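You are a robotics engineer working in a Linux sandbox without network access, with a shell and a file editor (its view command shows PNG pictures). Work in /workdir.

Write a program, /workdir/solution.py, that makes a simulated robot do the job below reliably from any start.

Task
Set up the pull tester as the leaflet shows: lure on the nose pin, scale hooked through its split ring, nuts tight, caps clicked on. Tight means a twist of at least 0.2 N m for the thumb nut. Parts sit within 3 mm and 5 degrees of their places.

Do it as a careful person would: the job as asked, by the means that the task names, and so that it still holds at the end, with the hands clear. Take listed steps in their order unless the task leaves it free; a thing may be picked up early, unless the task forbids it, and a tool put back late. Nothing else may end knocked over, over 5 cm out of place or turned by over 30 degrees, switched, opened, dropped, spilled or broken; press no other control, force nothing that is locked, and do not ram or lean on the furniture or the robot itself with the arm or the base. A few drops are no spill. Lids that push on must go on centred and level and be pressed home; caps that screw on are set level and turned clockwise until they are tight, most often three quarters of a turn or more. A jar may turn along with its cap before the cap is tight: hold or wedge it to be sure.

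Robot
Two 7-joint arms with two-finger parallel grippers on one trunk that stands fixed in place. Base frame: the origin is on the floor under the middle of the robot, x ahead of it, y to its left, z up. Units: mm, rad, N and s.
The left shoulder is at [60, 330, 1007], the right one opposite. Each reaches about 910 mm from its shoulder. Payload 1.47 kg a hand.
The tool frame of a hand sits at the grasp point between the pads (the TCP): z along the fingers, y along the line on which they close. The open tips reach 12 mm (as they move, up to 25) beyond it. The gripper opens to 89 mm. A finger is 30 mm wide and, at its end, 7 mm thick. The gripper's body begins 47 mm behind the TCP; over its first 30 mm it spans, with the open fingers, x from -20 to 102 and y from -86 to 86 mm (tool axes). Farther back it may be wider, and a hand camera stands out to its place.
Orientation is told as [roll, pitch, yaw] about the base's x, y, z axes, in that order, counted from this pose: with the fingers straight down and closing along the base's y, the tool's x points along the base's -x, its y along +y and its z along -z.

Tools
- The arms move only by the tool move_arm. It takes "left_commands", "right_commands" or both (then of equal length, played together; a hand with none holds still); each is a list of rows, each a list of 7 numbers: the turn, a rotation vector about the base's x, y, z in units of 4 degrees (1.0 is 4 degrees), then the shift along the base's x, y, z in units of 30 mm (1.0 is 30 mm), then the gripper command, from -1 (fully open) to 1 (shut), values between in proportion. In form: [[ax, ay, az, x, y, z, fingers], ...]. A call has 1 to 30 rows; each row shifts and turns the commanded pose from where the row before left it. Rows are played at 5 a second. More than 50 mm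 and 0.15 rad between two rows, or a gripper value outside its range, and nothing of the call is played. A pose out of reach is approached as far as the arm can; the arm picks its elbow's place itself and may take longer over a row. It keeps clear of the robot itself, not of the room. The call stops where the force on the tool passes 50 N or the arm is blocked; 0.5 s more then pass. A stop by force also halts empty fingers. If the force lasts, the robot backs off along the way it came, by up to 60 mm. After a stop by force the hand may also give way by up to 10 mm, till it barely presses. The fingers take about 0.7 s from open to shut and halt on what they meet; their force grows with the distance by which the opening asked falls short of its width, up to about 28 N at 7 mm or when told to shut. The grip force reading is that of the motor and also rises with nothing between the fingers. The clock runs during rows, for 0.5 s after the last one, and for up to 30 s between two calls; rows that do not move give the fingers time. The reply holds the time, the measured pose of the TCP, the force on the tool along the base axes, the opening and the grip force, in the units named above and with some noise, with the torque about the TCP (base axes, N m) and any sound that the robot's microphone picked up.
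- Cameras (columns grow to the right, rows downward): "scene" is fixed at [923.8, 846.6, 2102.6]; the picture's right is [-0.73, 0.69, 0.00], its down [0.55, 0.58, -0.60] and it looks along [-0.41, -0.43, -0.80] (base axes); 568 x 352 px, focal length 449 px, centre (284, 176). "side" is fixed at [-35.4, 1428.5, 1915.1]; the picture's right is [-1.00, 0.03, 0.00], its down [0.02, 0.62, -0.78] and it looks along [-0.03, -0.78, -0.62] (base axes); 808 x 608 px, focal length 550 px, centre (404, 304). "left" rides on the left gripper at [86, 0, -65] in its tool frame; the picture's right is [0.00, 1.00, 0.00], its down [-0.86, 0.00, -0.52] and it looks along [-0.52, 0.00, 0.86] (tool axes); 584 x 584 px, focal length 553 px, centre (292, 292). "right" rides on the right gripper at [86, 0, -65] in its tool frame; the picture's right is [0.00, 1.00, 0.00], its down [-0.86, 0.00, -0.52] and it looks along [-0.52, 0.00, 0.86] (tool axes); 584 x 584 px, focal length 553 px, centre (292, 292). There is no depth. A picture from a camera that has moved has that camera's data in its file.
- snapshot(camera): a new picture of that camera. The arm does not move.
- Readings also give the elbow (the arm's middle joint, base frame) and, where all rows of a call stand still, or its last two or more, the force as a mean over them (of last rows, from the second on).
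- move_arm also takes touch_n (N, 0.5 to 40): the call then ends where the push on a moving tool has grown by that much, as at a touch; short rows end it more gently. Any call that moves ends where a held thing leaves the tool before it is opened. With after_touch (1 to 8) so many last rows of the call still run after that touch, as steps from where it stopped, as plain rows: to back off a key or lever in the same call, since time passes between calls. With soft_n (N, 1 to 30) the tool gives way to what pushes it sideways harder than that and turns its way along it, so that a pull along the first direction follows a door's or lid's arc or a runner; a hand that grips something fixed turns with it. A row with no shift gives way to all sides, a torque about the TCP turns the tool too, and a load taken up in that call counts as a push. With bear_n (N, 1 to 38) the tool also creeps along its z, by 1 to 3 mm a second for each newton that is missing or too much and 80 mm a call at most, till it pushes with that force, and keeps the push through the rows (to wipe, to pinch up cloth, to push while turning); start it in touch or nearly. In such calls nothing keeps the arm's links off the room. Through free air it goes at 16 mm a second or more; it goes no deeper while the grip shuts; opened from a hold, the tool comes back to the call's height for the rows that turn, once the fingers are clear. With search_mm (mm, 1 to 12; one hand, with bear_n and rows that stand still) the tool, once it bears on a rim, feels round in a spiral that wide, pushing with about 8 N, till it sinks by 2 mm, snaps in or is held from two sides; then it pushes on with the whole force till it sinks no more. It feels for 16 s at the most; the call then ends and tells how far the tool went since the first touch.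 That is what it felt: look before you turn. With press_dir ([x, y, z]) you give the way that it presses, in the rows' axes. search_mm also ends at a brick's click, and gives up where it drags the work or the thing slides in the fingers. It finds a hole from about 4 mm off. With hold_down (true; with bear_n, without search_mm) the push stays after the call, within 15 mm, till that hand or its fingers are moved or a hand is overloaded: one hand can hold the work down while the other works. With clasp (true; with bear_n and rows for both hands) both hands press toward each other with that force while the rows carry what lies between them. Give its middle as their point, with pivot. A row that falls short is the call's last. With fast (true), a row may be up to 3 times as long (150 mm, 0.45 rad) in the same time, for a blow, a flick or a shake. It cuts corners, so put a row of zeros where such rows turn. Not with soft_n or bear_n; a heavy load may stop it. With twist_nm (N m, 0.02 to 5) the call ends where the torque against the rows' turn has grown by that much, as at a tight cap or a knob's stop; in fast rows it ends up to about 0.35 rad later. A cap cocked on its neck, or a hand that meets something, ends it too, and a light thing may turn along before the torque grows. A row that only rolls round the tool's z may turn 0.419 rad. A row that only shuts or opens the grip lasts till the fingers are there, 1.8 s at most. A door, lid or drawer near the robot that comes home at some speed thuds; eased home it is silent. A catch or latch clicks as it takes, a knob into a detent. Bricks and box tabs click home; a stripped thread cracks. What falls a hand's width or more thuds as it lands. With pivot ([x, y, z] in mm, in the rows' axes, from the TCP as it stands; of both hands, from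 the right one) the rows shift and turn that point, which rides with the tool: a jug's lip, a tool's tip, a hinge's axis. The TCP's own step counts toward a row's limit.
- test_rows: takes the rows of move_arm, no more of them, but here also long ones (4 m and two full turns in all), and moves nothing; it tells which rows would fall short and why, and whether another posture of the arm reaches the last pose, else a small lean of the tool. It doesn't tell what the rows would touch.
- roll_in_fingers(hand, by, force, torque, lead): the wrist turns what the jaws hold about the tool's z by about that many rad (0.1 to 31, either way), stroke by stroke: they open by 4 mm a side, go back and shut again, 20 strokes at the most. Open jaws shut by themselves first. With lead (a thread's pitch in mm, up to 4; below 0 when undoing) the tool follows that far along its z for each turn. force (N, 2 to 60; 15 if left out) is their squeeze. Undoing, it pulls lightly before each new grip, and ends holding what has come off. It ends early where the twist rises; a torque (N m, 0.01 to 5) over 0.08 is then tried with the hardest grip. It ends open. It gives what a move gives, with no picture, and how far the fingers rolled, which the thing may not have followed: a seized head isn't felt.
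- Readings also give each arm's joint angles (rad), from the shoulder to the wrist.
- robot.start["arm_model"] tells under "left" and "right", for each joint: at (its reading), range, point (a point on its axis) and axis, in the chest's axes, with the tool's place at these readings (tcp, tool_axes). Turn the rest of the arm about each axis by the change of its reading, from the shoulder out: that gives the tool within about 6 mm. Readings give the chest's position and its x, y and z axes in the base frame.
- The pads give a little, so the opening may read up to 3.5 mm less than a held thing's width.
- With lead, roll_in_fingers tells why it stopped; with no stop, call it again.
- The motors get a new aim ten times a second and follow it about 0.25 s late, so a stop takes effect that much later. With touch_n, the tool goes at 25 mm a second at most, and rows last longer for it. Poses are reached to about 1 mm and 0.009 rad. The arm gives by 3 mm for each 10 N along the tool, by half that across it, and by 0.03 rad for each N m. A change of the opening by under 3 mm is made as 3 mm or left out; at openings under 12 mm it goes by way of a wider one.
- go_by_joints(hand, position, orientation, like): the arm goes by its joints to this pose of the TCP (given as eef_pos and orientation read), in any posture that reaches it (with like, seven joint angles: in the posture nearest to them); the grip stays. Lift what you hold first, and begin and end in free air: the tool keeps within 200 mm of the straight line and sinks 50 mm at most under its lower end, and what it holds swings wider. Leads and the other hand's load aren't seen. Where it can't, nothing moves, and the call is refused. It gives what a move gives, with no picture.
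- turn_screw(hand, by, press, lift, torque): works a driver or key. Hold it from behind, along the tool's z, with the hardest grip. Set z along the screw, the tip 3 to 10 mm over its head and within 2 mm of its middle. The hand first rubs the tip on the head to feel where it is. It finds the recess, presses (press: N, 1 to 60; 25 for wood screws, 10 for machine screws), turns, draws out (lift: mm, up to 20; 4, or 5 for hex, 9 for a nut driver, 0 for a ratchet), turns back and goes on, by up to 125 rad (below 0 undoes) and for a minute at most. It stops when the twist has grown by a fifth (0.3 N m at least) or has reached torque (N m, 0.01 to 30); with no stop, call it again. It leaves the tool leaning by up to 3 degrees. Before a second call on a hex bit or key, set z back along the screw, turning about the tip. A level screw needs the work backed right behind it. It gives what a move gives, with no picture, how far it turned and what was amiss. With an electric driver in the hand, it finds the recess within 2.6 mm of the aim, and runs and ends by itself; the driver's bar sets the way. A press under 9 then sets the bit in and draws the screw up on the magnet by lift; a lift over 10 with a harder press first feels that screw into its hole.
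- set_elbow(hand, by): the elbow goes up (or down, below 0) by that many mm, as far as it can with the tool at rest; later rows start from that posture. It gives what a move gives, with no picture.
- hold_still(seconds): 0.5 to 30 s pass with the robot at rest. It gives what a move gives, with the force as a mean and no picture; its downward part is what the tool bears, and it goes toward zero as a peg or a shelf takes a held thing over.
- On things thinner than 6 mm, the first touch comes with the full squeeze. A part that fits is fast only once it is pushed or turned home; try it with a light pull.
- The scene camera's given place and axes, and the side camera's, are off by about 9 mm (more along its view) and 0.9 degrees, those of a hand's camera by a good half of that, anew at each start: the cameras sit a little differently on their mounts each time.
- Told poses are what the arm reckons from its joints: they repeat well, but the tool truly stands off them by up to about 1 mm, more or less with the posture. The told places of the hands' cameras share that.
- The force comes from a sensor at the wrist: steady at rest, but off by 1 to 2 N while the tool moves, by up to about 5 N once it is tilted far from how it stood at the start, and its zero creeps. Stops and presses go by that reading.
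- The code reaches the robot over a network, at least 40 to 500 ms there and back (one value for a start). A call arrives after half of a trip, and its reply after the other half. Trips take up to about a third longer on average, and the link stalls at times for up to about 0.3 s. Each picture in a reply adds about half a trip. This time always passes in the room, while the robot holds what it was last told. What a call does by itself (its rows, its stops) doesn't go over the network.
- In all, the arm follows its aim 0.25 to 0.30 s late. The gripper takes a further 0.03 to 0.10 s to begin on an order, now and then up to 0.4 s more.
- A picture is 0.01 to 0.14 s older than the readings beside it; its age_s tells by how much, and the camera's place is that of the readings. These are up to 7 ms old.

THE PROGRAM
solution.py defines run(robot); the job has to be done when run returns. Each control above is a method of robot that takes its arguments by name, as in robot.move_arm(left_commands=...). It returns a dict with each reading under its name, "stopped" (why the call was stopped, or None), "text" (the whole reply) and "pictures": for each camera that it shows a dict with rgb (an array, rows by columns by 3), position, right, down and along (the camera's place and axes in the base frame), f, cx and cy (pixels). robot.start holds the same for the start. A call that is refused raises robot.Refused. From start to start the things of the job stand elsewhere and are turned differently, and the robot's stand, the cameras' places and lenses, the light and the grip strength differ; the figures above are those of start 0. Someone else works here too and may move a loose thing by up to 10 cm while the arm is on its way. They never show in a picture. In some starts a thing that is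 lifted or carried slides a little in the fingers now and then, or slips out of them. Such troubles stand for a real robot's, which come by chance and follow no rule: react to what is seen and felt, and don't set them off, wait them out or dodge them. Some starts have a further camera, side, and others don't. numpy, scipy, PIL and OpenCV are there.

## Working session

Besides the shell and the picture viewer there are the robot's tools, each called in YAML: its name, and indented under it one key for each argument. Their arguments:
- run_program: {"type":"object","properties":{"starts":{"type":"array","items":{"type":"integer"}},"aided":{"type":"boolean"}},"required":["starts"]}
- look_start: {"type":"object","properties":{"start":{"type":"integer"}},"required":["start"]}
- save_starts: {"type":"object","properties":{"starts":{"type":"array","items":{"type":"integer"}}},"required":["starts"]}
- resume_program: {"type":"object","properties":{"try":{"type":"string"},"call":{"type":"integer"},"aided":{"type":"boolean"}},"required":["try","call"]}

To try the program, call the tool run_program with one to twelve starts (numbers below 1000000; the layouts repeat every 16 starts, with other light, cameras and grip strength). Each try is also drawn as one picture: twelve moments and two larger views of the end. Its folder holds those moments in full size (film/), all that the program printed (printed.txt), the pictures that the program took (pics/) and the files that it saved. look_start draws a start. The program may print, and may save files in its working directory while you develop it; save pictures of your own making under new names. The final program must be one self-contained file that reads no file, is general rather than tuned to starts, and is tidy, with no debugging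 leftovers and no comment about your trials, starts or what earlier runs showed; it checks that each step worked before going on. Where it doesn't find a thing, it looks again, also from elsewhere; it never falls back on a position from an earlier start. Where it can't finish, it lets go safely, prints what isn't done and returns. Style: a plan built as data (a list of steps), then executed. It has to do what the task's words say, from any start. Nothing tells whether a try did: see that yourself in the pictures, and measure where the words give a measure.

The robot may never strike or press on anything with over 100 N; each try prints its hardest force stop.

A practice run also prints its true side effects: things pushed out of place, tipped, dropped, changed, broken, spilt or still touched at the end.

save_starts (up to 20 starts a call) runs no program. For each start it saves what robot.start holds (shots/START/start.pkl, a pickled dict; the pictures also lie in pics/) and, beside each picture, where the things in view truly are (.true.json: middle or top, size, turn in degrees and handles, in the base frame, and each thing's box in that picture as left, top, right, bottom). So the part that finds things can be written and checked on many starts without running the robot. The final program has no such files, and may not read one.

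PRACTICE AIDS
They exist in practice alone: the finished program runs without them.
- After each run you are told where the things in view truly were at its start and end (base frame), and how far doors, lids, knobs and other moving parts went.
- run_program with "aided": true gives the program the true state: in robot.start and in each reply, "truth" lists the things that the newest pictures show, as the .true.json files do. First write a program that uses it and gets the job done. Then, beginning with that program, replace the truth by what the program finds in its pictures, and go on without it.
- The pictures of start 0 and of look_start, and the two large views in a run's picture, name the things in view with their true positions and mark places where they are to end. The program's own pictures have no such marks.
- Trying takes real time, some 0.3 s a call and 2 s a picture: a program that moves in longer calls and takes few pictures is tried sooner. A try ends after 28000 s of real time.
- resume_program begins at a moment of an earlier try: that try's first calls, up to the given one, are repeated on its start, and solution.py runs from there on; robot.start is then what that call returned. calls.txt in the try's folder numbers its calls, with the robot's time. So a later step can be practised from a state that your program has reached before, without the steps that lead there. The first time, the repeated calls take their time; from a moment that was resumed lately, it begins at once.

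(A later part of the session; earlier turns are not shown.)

```bash
cd /workdir; cat src/c_vision.py src/b2_hand.py; cat dev/hooks.py dev/mk.py
```

```text
# ---------------------------------------------------------------------------
# Pictures, and fitting shapes to their edges
# ---------------------------------------------------------------------------

CAMERA = pose((86.3, 0, -65), np.stack([EY, -unit([0.8565, 0, 0.516]), unit([-0.516, 0, 0.8565])], 1))
TONES = np.uint8(255 * np.linspace(0, 1, 256) ** 0.65)
ROUGH = ((12, 4), (8, 2.5), (5, 1.5))       # passes of a fit: pixels searched, and pixels of scatter expected
FINE = ((4, 1.2), (3, 0.8))


class Lens:
    """What the pictures have told of one hand: how its camera sits, how far the arm stands off its readings,
    and what colour the grey board has for it."""

    def __init__(self):
        self.mount, self.shift, self.grey = np.zeros(6), np.zeros(3), None
        self.matrix, self.vector = 0.002 * np.eye(6), np.zeros(6)

    def tool(self, picture, tcp):
        """The tool's pose for a picture. The camera's told place is steadier than the last reading of the TCP,
        but off it by two fixed amounts, one of which turns with the tool."""
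        left, _, right = np.linalg.svd(np.stack([picture[key] for key in ('right', 'down', 'along')], 1))
        T = pose(picture['position'], left @ right) @ inv(CAMERA)
        rows = np.hstack([T[:3, :3], np.eye(3)])
        self.matrix += rows.T @ rows
        self.vector += rows.T @ (T[:3, 3] - tcp)
        return shifted(T, -rows @ np.linalg.solve(self.matrix, self.vector))


class View:
    """A hand camera's picture."""

    def __init__(self, picture, lens, tool, opening):
        self.told = tool @ CAMERA
        self.lens, self.own, self.hand = lens, np.zeros(6), finger_shape(round(float(opening)))
        self.f, self.centre = picture['f'], np.array([picture['cx'], picture['cy']]) - 0.5
        rgb = np.ascontiguousarray(picture['rgb'], np.uint8)
        self.size = np.array(rgb.shape[1::-1])
        self.tones = cv2.GaussianBlur(TONES[rgb], (0, 0), 0.8)
        self.small = cv2.resize(rgb, None, fx=0.5, fy=0.5, interpolation=cv2.INTER_AREA)
        self.colours = None
        self.locate()

    def locate(self):
        self.T = stepped(stepped(shifted(self.told, self.lens.shift), self.lens.mount), self.own)
        self.eye, self.back = self.T[:3, 3], inv(self.T)
        self.tool = shifted(self.told, self.lens.shift) @ inv(CAMERA)

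    def project(self, points):
        local = apply(self.back, points)
        return local[..., :2] / np.maximum(local[..., 2:], 20) * self.f + self.centre

    def inside(self, pixels, margin=0):
        return ((pixels > margin) & (pixels < self.size - 1 - margin)).all(-1)

    def hidden(self, points, things):
        hidden, rays = np.zeros(len(points), bool), unit(points - self.eye)
        for shape, T in [(self.hand, self.tool)] + [(thing.shape, thing.T) for thing in things]:
            toward = T[:3, 3] - self.eye
            near = np.flatnonzero((rays @ toward) ** 2 > toward @ toward - shape.radius ** 2)
            if len(near):
                hidden[near] |= shape.hides(-toward @ T[:3, :3], (points[near] - T[:3, 3]) @ T[:3, :3])
        return hidden

    def cover(self, solids, T, grow):
        """Where these solids lie in the small picture."""
        mask = np.zeros(self.small.shape[:2], np.uint8)
        for corners, _ in solids:
            outline = np.clip(self.project(apply(T, corners)) / 2, -4000, 4000).astype(np.int32)
            cv2.fillConvexPoly(mask, cv2.convexHull(outline), 1)
        return cv2.dilate(mask, np.ones((2 * grow + 1,) * 2, np.uint8)) > 0

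    def fingers(self, grow):
        return self.cover(self.hand.solids, self.tool, grow)


class Edges:
    """The steps in a picture's colour that lie near the edges of a thing."""

    def __init__(self, view, thing, others, reach, lying=True):
        points, tangents, weights = thing.shape.edges(apply(inv(thing.T), view.eye))
        placed = apply(thing.T, points)
        if lying:
            weights = weights * np.where(placed[:, 2] < apply(thing.T, thing.shape.hull)[:, 2].min() + 1.2, 0.15, 1)
        keep = np.flatnonzero((weights > 0) & view.inside(view.project(placed), reach + 3))
        keep = keep[~view.hidden(placed[keep], [thing] + [other for other in others if other is not thing])]
        self.view, self.thing, self.points, self.weights = view, thing, points[keep], weights[keep]
        self.pixels = view.project(placed[keep])
        along = unit(view.project(apply(thing.T, points[keep] + 0.1 * tangents[keep])) - self.pixels)
        self.normals = along[:, ::-1] * [1, -1]
        self.places = self.strengths = np.zeros((0, 4))
        if len(keep):
            self.scan(along, reach)

    def scan(self, along, reach):
        steps = np.arange(-reach - 1, reach + 1.1, 0.5)
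        lines = self.pixels[:, None] + self.normals[:, None] * steps[:, None]
        profile = sum(cv2.remap(self.view.tones, np.float32(lines + along[:, None] * aside), None,
                                cv2.INTER_CUBIC).astype(np.float32) for aside in (-1.5, 0, 1.5)) / 3
        slope = norm(profile[:, 3:] - profile[:, :-3]) / 1.5
        peaks = slope[:, 1:-1] * ((slope[:, 1:-1] > slope[:, :-2]) & (slope[:, 1:-1] >= slope[:, 2:]))
        rows, best = np.arange(len(lines))[:, None], np.argsort(-peaks, 1)[:, :4]
        before, top, after = (slope[rows, best + i] for i in range(3))
        between = np.clip((before - after) / np.minimum(before - 2 * top + after, -1e-6), -1, 1)
        self.places = steps[best + 2] + 0.25 + 0.25 * between
        strengths = np.maximum(peaks[rows, best] - 1.5, 0)
        self.strengths = strengths / (strengths + 6)

    def misses(self, scatter):
        """For each point: by how many pixels the picture's edge lies off it, and how sure that edge is."""
        moved = self.view.project(apply(self.thing.T, self.points)) - self.pixels
        misses = self.places - (moved * self.normals).sum(1)[:, None]
        fits = self.strengths * np.exp(-0.5 * (misses / scatter) ** 2)
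        total = fits.sum(1)
        return (fits * misses).sum(1) / (total + 1e-9), (fits * self.strengths).sum(1) / (total + 0.08)

    def slopes(self):
        """The points, and the pixels by which each moves across its edge for a mm along the base's axes."""
        placed, T = apply(self.thing.T, self.points), self.view.T
        local = apply(inv(T), placed)
        inward = -(self.normals * local[:, :2]).sum(1) / local[:, 2]
        return placed, np.column_stack([self.normals, inward]) * (self.view.f / local[:, 2:]) @ T[:3, :3].T


def fit(views, spreads, others, passes, axes=np.eye(3), lying=True, cameras=False):
    """Moves things till their edges lie on those of the pictures.

    spreads tells for each thing how far it may be off: mm along and rad about `axes`.
    With `cameras`, the lenses and the place of each view are corrected too."""
    blocks = dict(spreads)
    moved = {thing: np.zeros(6) for thing in spreads}
    for view in views if cameras else ():
        blocks.update({view: [0.35] * 3 + [0.001] * 3, (view.lens, 'mount'): [7] * 3 + [0.015] * 3,
                       (view.lens, 'shift'): [0.8] * 3})
        moved.update({view: view.own, (view.lens, 'mount'): view.lens.mount, (view.lens, 'shift'): view.lens.shift})
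    ends = np.cumsum([len(spread) for spread in blocks.values()])
    columns = {key: np.arange(end - len(blocks[key]), end) for key, end in zip(blocks, ends)}
    spread = np.concatenate(list(blocks.values())).astype(float)
    for reach, scatter in passes:
        found = [Edges(view, thing, others, reach, lying) for view in views for thing in spreads]
        for _ in range(3):
            matrix = np.eye(len(spread))
            vector = -np.concatenate([moved[key] for key in blocks]) / spread
            for edges in found:
                view, thing = edges.view, edges.thing
                misses, sure = edges.misses(scatter)
                points, slopes = edges.slopes()
                rows = {thing: np.hstack([slopes @ axes, np.cross(points - thing.middle, slopes) @ axes])}
                if cameras:
                    R, arms = view.T[:3, :3], points - view.eye
                    rows[view] = rows[view.lens, 'mount'] = -np.hstack([slopes @ R, np.cross(arms, slopes) @ R])
                    rows[view.lens, 'shift'] = -slopes
                used = np.concatenate([columns[key] for key in rows])
                jacobian = np.hstack(list(rows.values())) * spread[used]
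                weights = sure * edges.weights
                weights = weights / math.sqrt(1 + weights.sum() / 10) / max(0.6, scatter / 2) ** 2
                matrix[np.ix_(used, used)] += jacobian.T @ (jacobian * weights[:, None])
                vector[used] += jacobian.T @ (weights * misses)
            change = np.linalg.solve(matrix, vector) * spread
            for key in blocks:
                moved[key] += change[columns[key]]
            for thing in spreads:
                step = change[columns[thing]]
                thing.T = shifted(turned(thing.T, axes @ step[3:], thing.middle), axes @ step[:3])
            for view in views if cameras else ():
                view.locate()


def register(view, things, reach=24):
    """Turns a view till the edges of these things lie on those of its picture, however far off they were."""
    found = [Edges(view, thing, things, 3) for thing in things]
    pixels, normals, weights = (np.concatenate([getattr(edges, name) for edges in found])
                                for name in ('pixels', 'normals', 'weights'))
    if (weights > 0.5).sum() < 100:
        return
    down, right = np.gradient(np.float32(cv2.resize(view.tones, view.small.shape[1::-1])), axis=(0, 1))
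    ways, (u, v) = np.rint(np.arctan2(normals[:, 1], normals[:, 0]) * 8 / PI) % 8, (pixels / 2).astype(int).T
    score = 0
    for way in range(8):
        slope = norm(right * math.cos(way * PI / 8) + down * math.sin(way * PI / 8))
        strength, marks = slope / (slope + 8), np.zeros(slope.shape, np.float32)
        np.add.at(marks, (v, u), weights * (ways == way))
        strength = cv2.GaussianBlur(strength, (0, 0), 1.2) - cv2.GaussianBlur(strength, (0, 0), 5)
        score += cv2.matchTemplate(np.pad(strength, reach), marks, cv2.TM_CCORR)
    v, u = 2 * (np.array(np.unravel_index(score.argmax(), score.shape)) - reach) / view.f
    view.own[3:5] += (v, -u)
    view.locate()


def calibrate(views, things, passes, rounds):
    """Fits these level things and the cameras to each other, till the cameras stay as they are."""
    for _ in range(rounds):
        before = np.array([view.lens.mount for view in views])
        for view in views:
            register(view, things)
        fit(views, dict.fromkeys(things, [6, 6, 3, 1e-4, 1e-4, 0.03]), things, passes, cameras=True)
        if np.abs(before - [view.lens.mount for view in views]).max() < 0.3:
            break


def support(views, thing, others):
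    """How much of the thing's edges the pictures bear out, and how much of them should show."""
    found = [Edges(view, thing, others, 3, lying=False) for view in views]
    return (sum(edges.misses(0.7)[1] @ edges.weights for edges in found), sum(edges.weights.sum() for edges in found))


# ---------------------------------------------------------------------------
# The hand and the arm's geometry
# ---------------------------------------------------------------------------

WIDEST = 89.0


def fingertip(opening):
    """How far the fingers end beyond the TCP; they swing on links 55 mm long."""
    return np.sqrt(55 ** 2 - (opening / 2 - 9) ** 2) - 30


def finger_boxes(closed, opened):
    """The room that the +y finger takes between two openings, as x, y and z ranges in the tool's frame."""
    near, far = closed / 2, opened / 2
    tip = max(fingertip(closed), fingertip(opened))
    return np.array([[(-15, 15), (near, far + 6.3), (tip - 47, tip)],
                     [(-9, 9), (near + 6, far + 12.3), (tip - 50, tip - 11.5)],
                     [(-14, 14), (near + 2, far + 18), (-55, tip - 43)],
                     [(-8, 8), (near + 15, far + 30), (-80, tip - 52)],
                     [(-8, 8), (near + 30, far + 51), (-90, tip - 62)]])


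@functools.cache
def finger_shape(opening):
    s = Shape(20)
    for xs, ys, zs in finger_boxes(opening - 0.8, opening + 1.5)[:4]:
        for i in SIDES:
            s.box(xs * 1.05, ys * i, zs + 0.8, 'black')
    return s.done()


BODY_BOXES = np.array([[(-22, 32), (-53, 53), (-100, -47)], [(-37, 37), (-53, 53), (-165, -100)],
                       [(-56, -28), (-19, 19), (-124, -84)], [(72, 112), (-17, 17), (-105, -64)],
                       [(30, 80), (-6, 6), (-135, -90)], [(-55, 55), (-55, 55), (-300, -165)]])


def hand_boxes(closed, opened):
    """The four boxes of the fingers' ends, then those of the rest of the hand."""
    return np.array([box * [[1], [i], [1]] for box in finger_boxes(closed, opened) for i in SIDES] + list(BODY_BOXES))


def box_points(boxes, step):
    s = Shape(step)
    for box in boxes:
        s.box(*box, 'black')
    return s.done().cloud


@functools.cache
def hand_points(closed, opened):
    """Points on the fingers' ends, and points on the rest of the hand."""
    boxes = hand_boxes(closed, opened)
    return box_points(boxes[:4], 4), np.vstack([box_points(boxes[4:-1], 13), box_points(boxes[-1:], 25)])


@functools.cache
def hand_outline(closed=WIDEST, opened=WIDEST):
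    """The corners of the hand."""
    return np.array([corner for box in hand_boxes(closed, opened) for corner in itertools.product(*box)])


# ===== development hooks =====
import pickle as _pk, time as _tm, sys as _sys, os as _os, traceback as _tb
np.set_printoptions(precision=2, suppress=True, linewidth=200); cv2.setNumThreads(1)
_NAMES={'lure cradle':CRADLE,'striped pike lure':LURE,'clamp bridge':BRIDGE,'pull lever':LEVER,'brass spring scale':SCALE,'grooved guard post':POST,'amber guard':GUARD,'thumb nut':NUT,'pivot cap':PIVOT_CAP,'peg cap':PEG_CAP,'pull tester bed':BED,'tester board':BOARD,'pull tester leaflet':LEAFLET}
_KINDS={k.name:k for k in _NAMES.values()}
class _D: step=None; drop=[]; log=None; n=0; t=0; truth=[]; job=None; views=[]; events=[]; depth=0; sb=0; failed=0; t0=_tm.time()
def _say(*a):
    _D.log.write('%d %.0fs %.0fc '%(_D.n,_D.t,_tm.process_time())+' '*_D.depth+' '.join(map(str,a))+'\n'); _D.log.flush()
def _cmp(th):
    h=th.shape.hull; c=apply(th.T,(h.max(0)+h.min(0))/2); L=[t for t in _D.truth if _NAMES.get(t['name']) is th.kind]
    tilt=np.degrees(np.arccos(np.clip(th.T[2,2],-1,1))); s='%s at %s tilt %.1f'%(th.kind.name,c.round(1),tilt)
    if not L: return s
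    t=min(L,key=lambda t:norm(c-t['centre'])); ax=th.T[:3,1]; dy=(np.degrees(np.arctan2(-ax[1],-ax[0]))-t['yaw']+180)%360-180
    if len(th.kind.spins) in(2,4): dy=(dy+90)%180-90
    if th.kind.sheet: tilt=min(tilt,180-tilt); t=dict(t,tilt=min(t["tilt"],180-t["tilt"]))
    if th.kind.round or t['tilt']>60: dy=0
    d=c-t['centre']; bad=norm(d)>2.2 or abs(tilt-t['tilt'])>4 or abs(dy)>3
    return s+' /%s err %s dyaw %.0f'%(t['tilt'],d.round(1),dy)+(' BAD' if bad else '')
class _Robot:
    def __init__(s,r): s.r=r; s.start=r.start; s.Refused=r.Refused
    def __getattr__(s,name):
        def f(**k):
            if _D.t>_MAXT+150 or _tm.time()-_D.t0>_MAXREAL: raise SystemError('dev: out of time')
            try: out=getattr(s.r,name)(**k)
            except s.r.Refused as e: _say('REFUSED',name,e); raise
            _D.n+=1; _D.t=out.get('time',_D.t)
            if name=='snapshot':
                _D.truth=out.get('truth') or []; _D.pic=out['pictures'][k['camera']]
            else:
                h=k.get('hand') or ('left' if 'left_commands' in k else 'right'); opt={a:b for a,b in k.items() if a in('touch_n','bear_n','twist_nm')}
                extra=' / '.join(l for l in out['text'].split('\n') if not l.startswith(('left','right','chest','time')))
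                _D.calls.write('%d %s %s %s n%d %s %s %s F%s M%s w%s %s %s\n'%(_D.n,_D.t,name[:2],h[0],len(k.get(h+'_commands',[])),opt or '',out[h+'_eef_pos'],out[h+'_orientation'],out[h+'_contact_force'],out[h+'_ft_torque'],out[h+'_gripper_width'],out[h+'_finger_force'],extra[:330])); _D.calls.flush()
                if 'bear_n' in k or any(w in extra.lower() for w in('click','thud','crack','sound','hear','micro')) or (out['stopped'] and not opt): _say('  >',extra[:260])
            return out
        return f
def _state(job):
    r=job.room
    return dict(n=_D.n,lens=[(a.lens.mount.copy(),a.lens.shift.copy(),a.lens.grey,(a.lens.matrix.copy(),a.lens.vector.copy()),a.opening) for a in job.arms],tight=set(job.fitted),fast=r and [(t.caught,t.fast) for t in r.things],
      things=r and [(t.kind.name,t.T.copy(),t.home) for t in r.things],bare=r and np.packbits(r.bare),table=r and r.table,
      parts={k:r.things.index(t) for k,t in job.parts.items() if t in r.things})
def _restore(job,s):
    for a,(m,sh,g,b,o) in zip(job.arms,s['lens']): a.lens.mount,a.lens.shift,a.lens.grey,a.opening=m.copy(),sh.copy(),g,o; a.lens.matrix,a.lens.vector=b if type(b) is tuple else (a.lens.matrix,a.lens.vector)
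    th=[Thing(_KINDS[k],T.copy()) for k,T,_ in s['things']]
    for t,(_,_,h) in zip(th,s['things']): t.home=h
    job.room=r=Room(th[0],th[1]); r.things=th; r.table=s['table']; r.bare=np.unpackbits(s['bare'])[:r.bare.size].reshape(r.bare.shape)>0
    job.parts={k:th[i] for k,i in s['parts'].items()}; job.fitted=set(s['tight'])
    for t,f in zip(th,s.get('fast',[])): t.caught,t.fast=f
def _event(what,**k):
    _pk.dump(dict(what=what,state=_state(_D.job),truth=_D.truth,**k),_D.ev); _D.ev.flush()
def _wrap(cls,name,before=None,after=None):
    f=getattr(cls,name) if cls else globals()[name]
    def g(*a,**k):
        c=before(*a,**k) if before else None
        out=f(*a,**k)
        if after: after(out,c,*a,**k)
        return out
    setattr(cls,name,g) if cls else globals().__setitem__(name,g)
def _looked(v,c,arm):
    v.n=_D.n; p=_D.pic
    _pk.dump(dict(what='view',n=_D.n,arm=arm.name,pic={k:x for k,x in p.items() if k!='rgb'},png=cv2.imencode('.png',np.ascontiguousarray(p['rgb']))[1],tool=v.told@inv(CAMERA),w=float(arm.read('gripper_width')),truth=_D.truth),_D.ev); _D.ev.flush()
def _lean(T): return np.degrees(np.arccos(np.clip(-T[2,2],-1,1)))*np.sign(T[2,0]+1e-6)
def _err(job,th,step):
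    g=job.place(step,th.T); return 'off %s %s'%((th.middle-apply(g,th.kind.middle)).round(1),np.degrees(offset(g,th.T)[3:]).round(1))
def _install():
    _wrap(Arm,'look',after=_looked)
    _wrap(Job,'survey',after=lambda o,c,j:[_say('lens',[np.r_[a.lens.mount[:3],a.lens.mount[3:]*1e3,a.lens.shift].round(1) for a in j.arms],'bed',j.room.bed.T[:3,3],'missing',[k.name for k in j.missing()])])
    _wrap(Job,'gather',before=lambda j,v,*a,**k:(j.missing() and _event('gather',views=[x.n for x in v],args=a),len(j.room.things))[1],after=lambda o,c,j,*a,**k:[_say('found',_cmp(t) if a[1:] else '%s %s'%(t.kind.name,t.middle.round()),'%.1f/%.2f'%(t.odds,t.borne)) for t in j.room.things[c:]])
    def step0(j,s): _D.step=s; _event('step',step=s.name); _say('=====',s.name)
    _wrap(Job,'carry_out',before=step0)
    _wrap(Job,'refit',before=lambda j,t,v,m,h:(_event('refit',thing=j.room.things.index(t),views=[x.n for x in v],args=(m,h)),t.middle)[1],after=lambda o,c,j,t,*a:_say('refit',_cmp(t),'moved %.1f'%norm(t.middle-c)) if o else _say('LOST',t.kind.name,c.round()))
    _wrap(Job,'refit_bed',before=lambda j,v:j.room.bed.T.copy(),after=lambda o,c,j,v:norm(offset(c,j.room.bed.T)*[1,1,1,0,0,150])>.6 and _say('bed moved',offset(c,j.room.bed.T)[[0,1,2,5]]*[1,1,1,57],'now',j.room.bed.T[:3,3]))
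    _wrap(Job,'locate',after=lambda t,c,j,s:norm(t.middle-apply(j.place(s),t.kind.middle))<20 and _say('sits?',_err(j,t,s)))
    _wrap(None,'plan_carry',before=lambda a,t,*r:_event('plan',thing=_D.job.room.things.index(t),step=_D.step.name),after=lambda c,_,a,t,*r:_say('carry',c.arm.name,'w',c.width,'lean %.0f>%.0f'%(_lean(c.tool),_lean(c.end@c.grasp)),'tip',apply(c.grasp,fingertip(c.width)*EZ).round(1),'last' if c.last else 'via %s tilt %.0f'%(c.end[:3,3].round(),np.degrees(np.arccos(np.clip(c.end[2,2],-1,1))))))
    _wrap(Twister,'__init__',after=lambda _,c,o,*a:_say('strokes',o.arm.name,'lean %.0f'%_lean(o.grasp),'span %.0f'%np.degrees(o.span),'tip',apply(o.grasp,fingertip(25)*EZ).round(1)))
    _wrap(Twister,'stroke',after=lambda o,c,t,m:(o[1] or m>.3) and _say('stroke %.2f'%m,'%.2f'%o[0],o[1]))
    _wrap(Twister,'test',after=lambda o,c,t:_say('test %.2f'%o))
    _wrap(Job,'press',before=lambda j,c,s:_say('PRESS'))
    _wrap(Job,'slide',before=lambda j,*a:_say('SLIDE'))
    _wrap(Job,'sweep',before=lambda j,*a:j.room and _say('SWEEP',[k.name for k in j.missing()]))
    _wrap(None,'choose_shove',before=lambda a,t,*r:_event('shove',thing=_D.job.room.things.index(t),step=_D.step.name),after=lambda o,c,*a:_say('SHOVE',o[0].name,'lean %.0f'%_lean(o[1][0]),o[1][:,:3,3].round().tolist()))
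    _wrap(Job,'recheck',before=lambda j,t,v:_event('recheck',thing=j.room.things.index(t),views=[x.n for x in v]),after=lambda o,c,j,t,v:t not in j.room.things and _say('FORGOT',_cmp(t)))
    rise=Job.rise
    def rise2(j,arm):
        rise(j,arm)
        if arm.held and _D.step.name in _D.drop: _D.drop.remove(_D.step.name); _say('DEV DROP'); arm.fingers(89); arm.fingers(0)
    Job.rise=rise2
    _wrap(None,'confirm',before=lambda t,v,r:(_event('confirm',thing=r.things.index(t),views=[x.n for x in t.views+[v]]),t.T.copy())[1],after=lambda o,c,t,*a:(not o or norm(t.T[:3,3]-c[:3,3])>.7) and _say('confirm',o,(t.T[:3,3]-c[:3,3]).round(1)))
    _wrap(None,'find_in_hand',before=lambda v,t,o:_event('hand',thing=_D.job.room.things.index(t),views=[v.n],step=_D.step.name))
    def load(o,c,j,arm):
        t=arm.held; d=apply(arm.grip,t.kind.middle)-apply(c,t.kind.middle); _say('load slid',d.round(1),np.degrees(rotvec(arm.grip[:3,:3]@c[:3,:3].T)).round(1),_err(j,t,_D.step))
    _wrap(Job,'check_load',before=lambda j,a:a.grip.copy(),after=load)
    init=Setback.__init__
    def sb(s,*a): _say('SETBACK',*a); _D.sb+=not isinstance(s,Slip); init(s,*a)
    Setback.__init__=sb
    loc=Job.locate
    def loc2(j,s):
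        if _D.sb>=_MAXSB: raise Impasse('dev: too many setbacks')
        if _D.t>_MAXT: raise Impasse('dev: time')
        return loc(j,s)
    Job.locate=loc2
    co=Job.carry_out
    def co2(j,s):
        outer=(_D.step,_D.sb); _D.sb=0; _D.depth+=1
        try: co(j,s)
        except Impasse as e:
            _say('FAILED',s.name,e); _D.failed+=1
            if _D.failed>=3 or s.name in('cradle','lever'): raise
        finally: _D.step,_D.sb=outer; _D.depth-=1
    Job.carry_out=co2
_run=run
def run(robot):
    _D.log=open('mylog.txt','w'); _D.calls=open('mycalls.txt','w'); _D.ev=open('events.pkl','wb'); _install()
    init=Job.__init__
    def new(s,r):
        init(s,r); _D.job=s
        if _RESUME:
            st=_pk.loads(_RESUME); _restore(s,st); _D.n=st['n']; s.survey=lambda:None
            del PLAN[:[x.name for x in PLAN].index(st['step'])]
    Job.__init__=new
    _say('cwd',_os.getcwd(),robot.start['left_eef_pos'])
    skip=_SKIP.get(round(float(robot.start['left_eef_pos'][0]),1),_SKIP.get(0,()))
    PLAN[:]=[x for x in PLAN if x.name not in skip]
    _D.drop=list(_DROP.get(round(float(robot.start['left_eef_pos'][0]),1),()))
    try: _run(_Robot(robot))
    except Exception: _say(_tb.format_exc()); raise
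    _say('END')
_RESUME=None; _MAXSB=3; _MAXT=1500; _MAXREAL=2400; _SKIP={}; _DROP={}
"""mk.py [final | RUN STEP]: writes solution.py"""
import os,sys,pickle; sys.path.insert(0,'/workdir/dev'); import build
def events(run):
    f=open(f'/workdir/runs/{run}/events.pkl','rb')
    while True:
        try: yield pickle.load(f)
        except Exception: return
if __name__=='__main__':
    src=build.src
    if sys.argv[1:]!=['final']: src+=open('/workdir/dev/hooks.py').read()
    src+=os.environ.get('X','')+'\n' if os.environ.get('X') else ''
    if len(sys.argv)>2:
        e=[e for e in events(sys.argv[1]) if e['what']=='step' and e['step']==sys.argv[2]][0]; st=dict(e['state'],step=sys.argv[2])
        src+='_RESUME=%r\n'%pickle.dumps(st); print('resume at call',st['n'])
    open('/workdir/solution.py','w').write(src); compile(src,'solution.py','exec')
```

```bash
cd /workdir; cat src/a_geom.py src/b_parts.py
```

```text
import collections
import functools
import itertools
import math
import operator

import cv2
import numpy as np
from scipy.spatial import ConvexHull
from scipy.spatial.transform import Rotation

# ---------------------------------------------------------------------------
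# Poses: 4 x 4 matrices, mm and rad
# ---------------------------------------------------------------------------

EX, EY, EZ = np.eye(3)
PI = math.pi


def dot(a, b):
    return np.einsum('...i,...i', a, b)


def norm(v):
    return np.sqrt(dot(v, v))


def unit(v):
    return v / np.maximum(norm(v), 1e-12)[..., None]


def rot(vector):
    vector = np.array(vector, float)
    return Rotation.from_rotvec(vector.reshape(-1, 3)).as_matrix().reshape(vector.shape + (3,))


def rotvec(R):
    return Rotation.from_matrix(R).as_rotvec()


def pose(p=(0, 0, 0), R=np.eye(3)):
    p, R = np.asarray(p, float), np.asarray(R, float)
    T = np.zeros(np.broadcast_shapes(p.shape[:-1], R.shape[:-2]) + (4, 4))
    T[..., :3, :3], T[..., :3, 3], T[..., 3, 3] = R, p, 1
    return T


def inv(T):
    Rt = np.swapaxes(T[..., :3, :3], -1, -2)
    return pose(-(Rt @ T[..., :3, 3:])[..., 0], Rt)


def apply(T, points):
    points = np.asarray(points, float)
    if points.ndim == 1:
        return T[..., :3, :3] @ points + T[..., :3, 3]
    return points @ np.swapaxes(T[..., :3, :3], -1, -2) + T[..., None, :3, 3]


def shifted(T, d):
    return pose(d) @ T


def turned(T, vector, about):
    """T turned by a rotation vector about a point, both in the base frame."""
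    R = rot(vector)
    return pose(about - (R @ np.asarray(about, float)[..., None])[..., 0], R) @ T


def stepped(T, step):
    """T moved by six numbers in its own axes: a shift, then a rotation vector."""
    step = np.asarray(step, float)
    return T @ pose(step[..., :3], rot(step[..., 3:]))


def offset(A, B):
    """The six numbers with which stepped() takes A to B."""
    D = inv(A) @ B
    return np.concatenate([D[..., :3, 3], rotvec(D[..., :3, :3])], -1)


def swing(a, b):
    """The shortest rotation vector that takes direction a to direction b."""
    axis = np.cross(a, b)
    if norm(axis) < 1e-9:
        axis = np.cross(a, EX if abs(a[0]) < 0.9 else EY)
    return unit(axis) * math.acos(np.clip(unit(a) @ unit(b), -1, 1))


def thinned(points, cell):
    """One of the points for each cube of that size."""
    return points[np.unique(np.floor(points / cell), axis=0, return_index=True)[1]]


def wrap(angle):
    return (angle + PI) % (2 * PI) - PI


# ---------------------------------------------------------------------------
# Shapes: convex solids, with the edges and the surface that a camera sees
# ---------------------------------------------------------------------------

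class Shape:
    """A rigid body, built up by box(), lathe(), wire() and hole()."""

    def __init__(self, step=2.0):
        self.step = step
        self.solids = []      # corners, planes
        self.creases = []     # point, tangent, both faces' normals, weight
        self.rounds = []      # centre, two half axes, axis, taper, weight
        self.patches = []     # (point, normal, area), colour
        self.holes = []

    def spread(self, length, least=1, step=None):
        n = max(least, int(length / (step or self.step) + 0.61))
        return (np.arange(n) + 0.5) / n

    def solid(self, corners):
        planes = ConvexHull(corners).equations
        planes = planes[np.unique(planes.round(3) + 0.0, axis=0, return_index=True)[1]]
        self.solids.append((np.array(corners, float), planes))

    def box(self, xs, ys, zs, colour, weight=1.0, bevel=0.0):
        low, high = np.sort(np.array([xs, ys, zs], float), axis=1).T
        size, mid, axes = high - low, (high + low) / 2, np.eye(3)
        self.solid(list(itertools.product(*zip(low, high))))
        for i in range(3):
            j, k = (i + 1) % 3, (i + 2) % 3
            for a, b in itertools.product((-1, 1), repeat=2):
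                line = mid + axes[j] * a * (size[j] / 2 - bevel) + axes[k] * b * (size[k] / 2 - bevel)
                for t in self.spread(size[i] - 2 - 2 * bevel) - 0.5:
                    p = line + axes[i] * t * (size[i] - 2 - 2 * bevel)
                    if bevel:
                        self.rounds.append([*p, *axes[j] * bevel, *axes[k] * bevel, *axes[i], 0, weight])
                    else:
                        self.creases.append([*p, *axes[i], *axes[j] * a, *axes[k] * b, weight])
            us, vs = (self.spread(size[m], 1, 2 * self.step) - 0.5 for m in (j, k))
            for a, u, v in itertools.product((-1, 1), us, vs):
                p = mid + size * (axes[i] * a / 2 + axes[j] * u + axes[k] * v)
                self.patches.append(([*p, *axes[i] * a, size[j] * size[k] / len(us) / len(vs)], colour))
        return self

    def lathe(self, centre, profile, colour, axes=np.eye(3), weight=1.0, rims=(0, -1)):
        """A convex body of revolution; profile lists (height, radius) upward along axes[2]."""
        profile, centre = np.array(profile, float), np.array(centre, float)
        u, v, w = np.array(axes, float)
        sides = np.arange(12) * PI / 6
        self.solid([centre + w * h + r * (u * math.cos(a) + v * math.sin(a))
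                    for h, r in profile for a in sides])
        closed = np.vstack([[profile[0, 0], 0], profile, [profile[-1, 0], 0]])
        slopes = np.diff(closed, axis=0)

        def normal(i, a):
            return unit(slopes[i, 0] * (u / (u @ u) * math.cos(a) + v / (v @ v) * math.sin(a))
                        - slopes[i, 1] * w)

        for i, (dh, dr) in enumerate(slopes):
            length = math.hypot(dh, dr)
            if dh > 0:
                for h, r in closed[i] + self.spread(length)[:, None] * slopes[i]:
                    self.rounds.append([*centre + w * h, *u * r, *v * r, *w, dr / dh / r, weight])
            ts = self.spread(length, 1, 1.5 * self.step)
            for h, r in closed[i] + ts[:, None] * slopes[i]:
                turns = 2 * PI * self.spread(2 * PI * r, 4, 2 * self.step)
                for a in turns:
                    p = centre + w * h + r * (u * math.cos(a) + v * math.sin(a))
                    area = length / len(ts) * PI * r * (norm(u) + norm(v)) / len(turns)
                    self.patches.append(([*p, *normal(i, a), area], colour))
        for i in np.array(rims, int) % len(profile):
            h, r = profile[i]
            for a in 2 * PI * self.spread(2 * PI * r, 10):
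                p = centre + w * h + r * (u * math.cos(a) + v * math.sin(a))
                self.creases.append([*p, *unit(v * math.cos(a) - u * math.sin(a)),
                                     *normal(i, a), *normal(i + 1, a), weight])
        return self

    def tent(self, depth, width, height, colour):
        """A folded sheet standing along y; only the foot of its -x face is drawn in detail."""
        self.solid([(x, y, z) for y in (-width, width) for x, z in ((-depth, 0), (0, height), (depth, 0))])
        up = unit([depth, 0, height])
        out, foot, slope = np.cross(up, EY), -depth * EX, math.hypot(depth, height)
        for y in (2 * self.spread(2 * width) - 1) * width:
            self.creases.append([*foot + y * EY + 2 * up, *EY, *out, *out, 1])
        for s in self.spread(slope) * slope:
            self.creases += [[*foot + y * EY + s * up, *up, *out, *out, 1] for y in (-width, width)]
            for y in (2 * self.spread(2 * width) - 1) * width:
                self.patches.append(([*foot + y * EY + s * up, *out, self.step ** 2], colour))
        return self

    def paint(self, where, colour):
        self.patches = [(patch, colour if where(patch) else old) for patch, old in self.patches]

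    def stress(self, where, weight):
        self.creases = [[*crease[:-1], weight] if where(crease) else crease for crease in self.creases]

    def wire(self, points, radius, weight=1.0):
        points = np.array(points, float)
            R = rot(swing(EZ, b - a)).T
            for t in self.spread(norm(b - a)):
                self.rounds.append([*a + t * (b - a), *R[0] * radius, *R[1] * radius, *R[2], 0, weight])
        return self

    def ring(self, centre, radius, thickness, weight=1.0):
        turns = np.linspace(0, 2 * PI, 25)
        return self.wire([np.add(centre, radius * np.array([math.cos(a), math.sin(a), 0]))
                          for a in turns], thickness / 2, weight)

    def hole(self, centre, radius, up=1, weight=1.5):
        self.holes.append((np.array(centre, float), radius))
        for a in 2 * PI * self.spread(2 * PI * radius, 14):
            out = np.array([math.cos(a), math.sin(a), 0])
            self.creases.append([*centre + radius * out, *np.cross(EZ, out), *EZ * up, *EZ * up, weight])
        return self

    def depth(self, points):
        """Each point's distance from each solid, below zero inside it."""
        return np.maximum.reduceat(points @ self.planes[:, :3].T + self.planes[:, 3], self.firsts, axis=-1)

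    def done(self):
        """Drops what lies buried between the solids, and packs the rest into arrays."""
        self.planes = np.vstack([planes for _, planes in self.solids])
        self.firsts = np.cumsum([0] + [len(planes) for _, planes in self.solids[:-1]])

        def buried(points):
            return self.depth(points).min(-1) < 0

        creases = np.array(self.creases).reshape(-1, 13)
        p, one, two = creases[:, :3], creases[:, 6:9] * 0.1, creases[:, 9:12] * 0.1
        a, b, outside = buried(p + one - two), buried(p - one + two), buried(p + one + two)
        creases[outside, 12] *= 0.1
        self.creases = creases[(norm(one - two) == 0) | ~((a & b) | ((a | b) & ~outside))]
        self.rounds = np.array(self.rounds).reshape(-1, 14)
        self.to_round = np.linalg.inv(self.rounds[:, 3:12].reshape(-1, 3, 3))
        patches = np.array([patch for patch, _ in self.patches])
        colours = np.array([colour for _, colour in self.patches], object)
        for centre, radius in self.holes:
            colours[norm(patches[:, :3] - centre) < radius * 0.8] = 'any'
        free = ~buried(patches[:, :3] + 0.6 * patches[:, 3:6])
        self.patches, self.colours = patches[free], colours[free]
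        self.points = np.vstack([corners for corners, _ in self.solids] + [self.rounds[:, :3]])
        self.hull = self.points[ConvexHull(self.points).vertices]
        self.radius = norm(self.hull).max()
        self.cloud = np.vstack([self.points, self.creases[:, :3], self.patches[:, :3]])
        self.skin = np.vstack([thinned(self.hull, 5), thinned(self.cloud, 14)])
        return self

    def hides(self, eye, points):
        """Which points the shape hides from the eye, all in its own frame."""
        height = points @ self.planes[:, :3].T + self.planes[:, 3] + 0.15
        rate = unit(eye - points) @ self.planes[:, :3].T
        cross = -height / np.where(np.abs(rate) < 1e-9, 1e-9, rate)
        enter = np.maximum.reduceat(np.where(rate < -1e-9, cross, 0.5), self.firsts, axis=1)
        leave = np.minimum.reduceat(np.where(rate < -1e-9, 1e9, cross), self.firsts, axis=1)
        return ((leave > np.maximum(enter, 0.5)) & (enter < norm(eye - points)[:, None])).any(1)

    def edges(self, eye):
        """Points, tangents and weights of the edges that may show; eye in the shape's frame."""
        c, r = self.creases, self.rounds
        rays = unit(eye - c[:, :3])
        facing = np.stack([(c[:, 6:9] * rays).sum(1), (c[:, 9:12] * rays).sum(1)])
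        flat = dot(c[:, 6:9], c[:, 9:12]) > 0.99
        shown = np.clip((facing.max(0) - 0.08) / np.where(flat, 0.35, 0.04), 0, 1)
        points, tangents, weights = [c[:, :3]], [c[:, 3:6]], [c[:, 12] * shown]
        local = np.einsum('ni,nij->nj', eye - r[:, :3], self.to_round)
        cosine = (1 + r[:, 12] * local[:, 2]) / np.hypot(local[:, 0], local[:, 1])
        for side in (-1, 1):
            a = np.arctan2(local[:, 1], local[:, 0]) + side * np.arccos(np.clip(cosine, -1, 1))
            out = r[:, 3:6] * np.cos(a)[:, None] + r[:, 6:9] * np.sin(a)[:, None]
            points.append(r[:, :3] + out)
            tangents.append(unit(r[:, 9:12] + r[:, 12:13] * out))
            weights.append(r[:, 13] * (np.abs(cosine) < 0.97))
        return np.vstack(points), np.vstack(tangents), np.concatenate(weights)


# ---------------------------------------------------------------------------
# The things of the job. Each part is drawn the way round it sits on the bed.
# ---------------------------------------------------------------------------

SIDES = (-1, 1)
BOARD_THICKNESS, BED_THICKNESS = 10.0, 14.0
BED_ON_BOARD = (60, 23, BED_THICKNESS)
STUD_X, STUD_Y, STUD_TOP = 32, 107, 50
SOCKET_X, SOCKET_YS = -36, (59, -15)
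PIVOT = (30, -130, 0)
PEG_X = -30


def board_shape():
    s = Shape(4).box((-120, 120), (-350, 350), (-BOARD_THICKNESS, 0), 'grey', 0.15)
    for y in (-225.2, -295.2):
        s.box((65.5, 104.5), (y - 5.8, y + 5.8), (0, 11), 'wood', 0.15)
    for i in SIDES:
        s.box((-75 + 3.3 * i, -75 + 10.5 * i), (-150, -100), (0, 11.5), 'wood', 0.15)
    return s.done()


def bed_shape():
    s = Shape().box((-50, 50), (-180, 180), (-BED_THICKNESS, 0), 'blue', 0.2, bevel=1.5)
    for i in SIDES:
        s.lathe((STUD_X * i, STUD_Y, 0), [(0, 2.7), (28, 2.7)], 'steel', rims=())
        s.lathe((STUD_X * i, STUD_Y, 0), [(28, 2.9), (STUD_TOP - 1, 2.9), (STUD_TOP, 2.1)], 'steel', rims=(-1,))
        for y in SOCKET_YS:
            s.box((SOCKET_X - 12, SOCKET_X + 12), (y + 9.3 * i, y + 12 * i), (0, 12.6), 'steel')
            s.box((SOCKET_X + 9.3 * i, SOCKET_X + 12 * i), (y - 9.3, y + 9.3), (0, 12.6), 'steel')
    for y in (-10, -94):
        s.box((-20.1, 20.1), (y - 7, y + 7), (0, 18.2), 'white')
        for i in SIDES:
            s.box((16 * i, 20.1 * i), (y - 7, y + 7), (18.2, 24.5), 'white')
    s.lathe((0, 162.5, 0), [(0, 4.7), (16, 4.7)], 'steel').lathe((0, 162.5, 0), [(16, 1.2), (28.5, 1.2)], 'steel')
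    s.lathe(PIVOT, [(0, 3.85), (21.3, 3.85)], 'steel').lathe((-37.7, -116.2, 0), [(0, 2.4), (10, 2.4)], 'steel')
    return s.done()


def leaflet_shape():
    return Shape(7).tent(96.5, 210, 265, 'paper').done()


def cradle_shape():
    s = Shape().box((-44, 44), (-28, 28), (0, 12), 'white')
    for i in SIDES:
        s.hole((STUD_X * i, 0, 12), 3.3).hole((STUD_X * i, 0, 0), 3.3, up=-1)
        for j in SIDES:
            s.box((16 * i, 19 * i), (16 * j, 28 * j), (12, 17), 'white')
    return s.done()


def lure_shape():
    profile = [(-47, 2.6), (-38, 5.0), (-26, 7.6), (-12, 10.8), (2, 12.8), (16, 13.8), (26, 13.4), (36, 11.9),
               (44, 9.9), (50, 6.2), (53, 2.8), (54.5, 0.5)]
    s = Shape().lathe((0, 0, 0), profile, 'belly', axes=[0.66 * EZ, EX, EY], rims=())
    s.paint(lambda p: p[0] > -1, 'back')
    return s.ring((0, 58.5, 0), 4.15, 1.05).ring((0, -56.25, 0), 5.8, 1.2).done()


def bridge_shape():
    s = Shape().box((-43, 43), (-10.9, 10.9), (18.3, 26.2), 'orange')
    for i in SIDES:
        s.box((21.2 * i, 43 * i), (-10.9, 10.9), (0, 18.3), 'orange')
        s.hole((STUD_X * i, 0, 26.2), 3.4).hole((STUD_X * i, 0, 0), 3.4, up=-1)
    return s.done()


def nut_shape():
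    s = Shape(1.5).lathe((0, 0, 0), [(0, 8), (3.8, 8)], 'brass', weight=0.5)
    s.lathe((0, 0, 0), [(3.8, 11.9), (4.8, 12.85), (13, 12.85), (14, 11.9)], 'brass')
    return s.hole((0, 0, 14), 3.4).hole((0, 0, 0), 3.4, up=-1).done()


def lever_shape():
    s = Shape().box((-84.8, 12), (-9.85, 9.85), (0, 11.8), 'steel')
    s.box((-124.7, -84.8), (-10.8, 10.8), (0, 15.3), 'red', bevel=2.5)
    s.lathe((PEG_X, 0, 0), [(11.8, 7.45), (24, 7.45)], 'steel').lathe((PEG_X, 0, 0), [(24, 3.35), (42, 3.35)], 'steel')
    return s.hole((0, 0, 11.8), 4.47).done()


def cap_shape(colour, bore):
    s = Shape(1.5).lathe((0, 0, 0), [(0, 9.5), (13.7, 9.5), (15.3, 6), (16, 1)], colour, rims=(0, 1))
    return s.hole((0, 0, 0), bore, up=-1, weight=3).done()


def scale_shape():
    s = Shape().box((-14, 14), (-62, 62), (0, 16), 'brass')
    s.paint(lambda p: p[2] > 15.9, 'dial')
    s.ring((0, -80, 8), 8.45, 2.5).wire([(0, -62, 8), (0, -70.5, 8)], 1.25)
    return s.wire([(0, 62, 8.3), (0, 94, 8.3), (0, 97.4, 5), (0, 97.8, -4.4), (0, 97, -8.7)], 1, 1.5).done()


def post_shape():
    s = Shape(1.5).box((-7.9, 7.9), (-1.7, 7.9), (0, 60), 'black', 0.4)
    s.box((-2.45, 2.45), (-7.9, -1.7), (0, 14), 'black', 0.4)
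    for i in SIDES:
        s.box((2.45 * i, 7.9 * i), (-7.9, -1.7), (0, 58), 'black', 0.4)
        s.box((3.5 * i, 7.9 * i), (-7.9, -1.7), (58, 60), 'black', 0.4)
    s.stress(lambda p: abs(p[2] - 30) > 29.9, 2.2)      # its ends tell best which way the groove faces
    return s.done()


def guard_shape():
    return Shape().box((-1.85, 1.85), (-34.4, 34.4), (0, 62), 'amber').done()


class Kind:
    """What is known of a sort of part.

    rests: the directions that may point up where it lies;  spins: in how many turns about its z it is the same;
    twins: the turns about `middle` after which it looks nearly the same;
    holds: closing axis, width, and middle and half size of the faces that the pads may take;
    rolls: (rest, lean) for a part that is let go leaning, and then tips the rest of the way;
    sheet: the thickness along x of a plain sheet, which is also the same upside down."""

    def __init__(self, name, shape, middle, rests=(), holds=(), spins=1, twins=(), rolls=(), sheet=0.0):
        self.name, self.shape, self.middle = name, shape, np.array(middle, float)
        self.holds, self.rolls, self.round, self.sheet = holds, rolls, spins > 2, sheet
        self.rests = [rot(swing(np.array(up, float), EZ)) for up in rests]
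        self.spins = pose(R=rot(np.outer(np.arange(spins) * 2 * PI / spins, EZ)))
        if sheet:
            self.spins = np.vstack([self.spins, turned(self.spins, PI * EX, self.middle)])
        self.twins = [turned(np.eye(4), turn, self.middle) for turn in twins]
        if self.round:
            heights, turns = np.linspace(-0.98, 0.98, 60), 2.4 * np.arange(60)
            shakes = np.arccos(heights)[:, None] * np.column_stack([np.cos(turns), np.sin(turns), 0 * turns])
        else:
            shakes = [angle * axis for axis in np.eye(3) for angle in (-0.35, -0.15, 0.15, 0.35)]
            shakes += list(np.outer(np.arange(1, 12) * PI / 6, np.eye(3)[np.ptp(shape.hull, axis=0).argmax()]))
        self.shakes = [turned(np.eye(4), turn, self.middle) for turn in shakes]
        ups = np.array(rests or [EZ], float)
        self.ups = np.vstack([ups @ spin[:3, :3] for spin in self.spins])

    def leaning(self, poses):
        """The angle by which the part is off lying flat."""
        return np.arccos(np.clip((poses[..., 2, :3] @ self.ups.T).max(-1), -1, 1))

    def levelled(self, T):
        up = self.ups[(self.ups @ T[2, :3]).argmax()]
        if self.round and up[2] == 0:
            up = unit(T[2, :3] * (1, 1, 0))
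        return turned(T, swing(T[:3, :3] @ up, EZ), apply(T, self.middle))


FLIPS = (PI * EX, PI * EY, PI * EZ)
ANY_WAY = (EZ, EX, -EZ)
TO_UPRIGHT = [(0, rot(i * PI / 4 * EZ) @ (0.45 * EX)) for i in range(8)]
QUARTERS = [rotvec(rot(i * PI / 2 * EZ) @ rot(j * PI * EX)) for j in range(2) for i in range(4)][1:]

BOARD = Kind('board', board_shape(), (0, 0, 0))
BED = Kind('bed', bed_shape(), (0, 0, 0))
LEAFLET = Kind('leaflet', leaflet_shape(), (-96, 0, 0))
CRADLE = Kind('cradle', cradle_shape(), (0, 0, 6), (EZ, -EZ, EX), [(EY, 56, (0, 0, 6), (15, 0, 6))],
              spins=2, twins=FLIPS[:1])
LURE = Kind('lure', lure_shape(), (0, 12, 0), (EZ, -EZ), [(EX, 27.6, (0, 13, 0), (0, 10, 3))], twins=FLIPS[1:2])
BRIDGE = Kind('bridge', bridge_shape(), (0, 0, 14), (EZ, EY, EX, -EZ),
              [(EY, 21.8, (0, 0, 22.2), (20, 0, 4))]
              + [(EY, 21.8, (32 * i, 0, 16), (11, 0, 10)) for i in SIDES]
              + [(EZ, 26.2, (32 * i, 0, 13.1), (11, 11, 0)) for i in SIDES], spins=2, twins=FLIPS[:1])
NUT = Kind('thumb nut', nut_shape(), (0, 0, 8.9), ANY_WAY, [(EY, 25.5, (0, 0, 8.9), (1.5, 0, 4.5))],
           spins=24, twins=FLIPS[:1], rolls=TO_UPRIGHT)
LEVER = Kind('lever', lever_shape(), (-45, 0, 7), (EZ, EY, -EY),
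             [(EY, 19.7, (x, 0, 6), (15, 0, 6)) for x in (-5, -22, -45)] + [(EY, 21.6, (-103, 0, 8), (15, 0, 5))]
             + [(EZ, 11.8, (-61, 0, 5.9), (15, 10, 0))], rolls=[(0, 0.7 * i * EX) for i in SIDES])
PIVOT_CAP, PEG_CAP = (Kind(name, shape, (0, 0, 7.5), ANY_WAY, [(EY, 19, (0, 0, 7), (1, 0, 6.5))],
                           spins=24, twins=FLIPS[:1], rolls=TO_UPRIGHT + [(1, 0.4 * i * EY) for i in SIDES])
                      for name, shape in (('pivot cap', cap_shape('black', 4.25)), ('peg cap', cap_shape('yellow', 3.9))))
SCALE = Kind('scale', scale_shape(), (0, 0, 8), (EZ, EX, -EX, -EZ),
             [(EX, 28, (0, y, 8), (0, 15, 8)) for y in (-40, -12, 0, 12, 40)]
             + [(EZ, 16, (x, y, 8), (7, 15, 0)) for x in (-7, 7) for y in (-25, 0, 25)],
             twins=FLIPS, rolls=[(0, 0.7 * i * EY) for i in SIDES])
POST = Kind('post', post_shape(), (0, 0, 30), (EZ, EX, -EX, EY, -EY, -EZ),
            [(EX, 15.8, (0, 0, z), (0, 8, 10)) for z in (14, 34, 50)]
            + [(EY, 15.8, (0, 0, z), (8, 0, 10)) for z in (14, 34, 50)], twins=QUARTERS)
GUARD = Kind('guard', guard_shape(), (0, 0, 31), (EZ, EX),
             [(EX, 3.7, (0, 0, 50), (0, 15, 12)), (EY, 68.8, (0, 0, 54), (1.8, 0, 8))],
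             spins=2, twins=[PI / 2 * EX], sheet=3.7)


class Thing:
    """A body in the room.

    home: its pose on the bed, once it has been fitted there;  views: those in which it was last seen closely;
    caught: whether a thread or a catch holds it;  fast: whether it is tight, or has clicked home."""

    def __init__(self, kind, T):
        self.kind, self.shape, self.T = kind, kind.shape, T
        self.home, self.views, self.caught, self.fast = None, [], False, False

    @property
    def middle(self):
        return apply(self.T, self.kind.middle)
```

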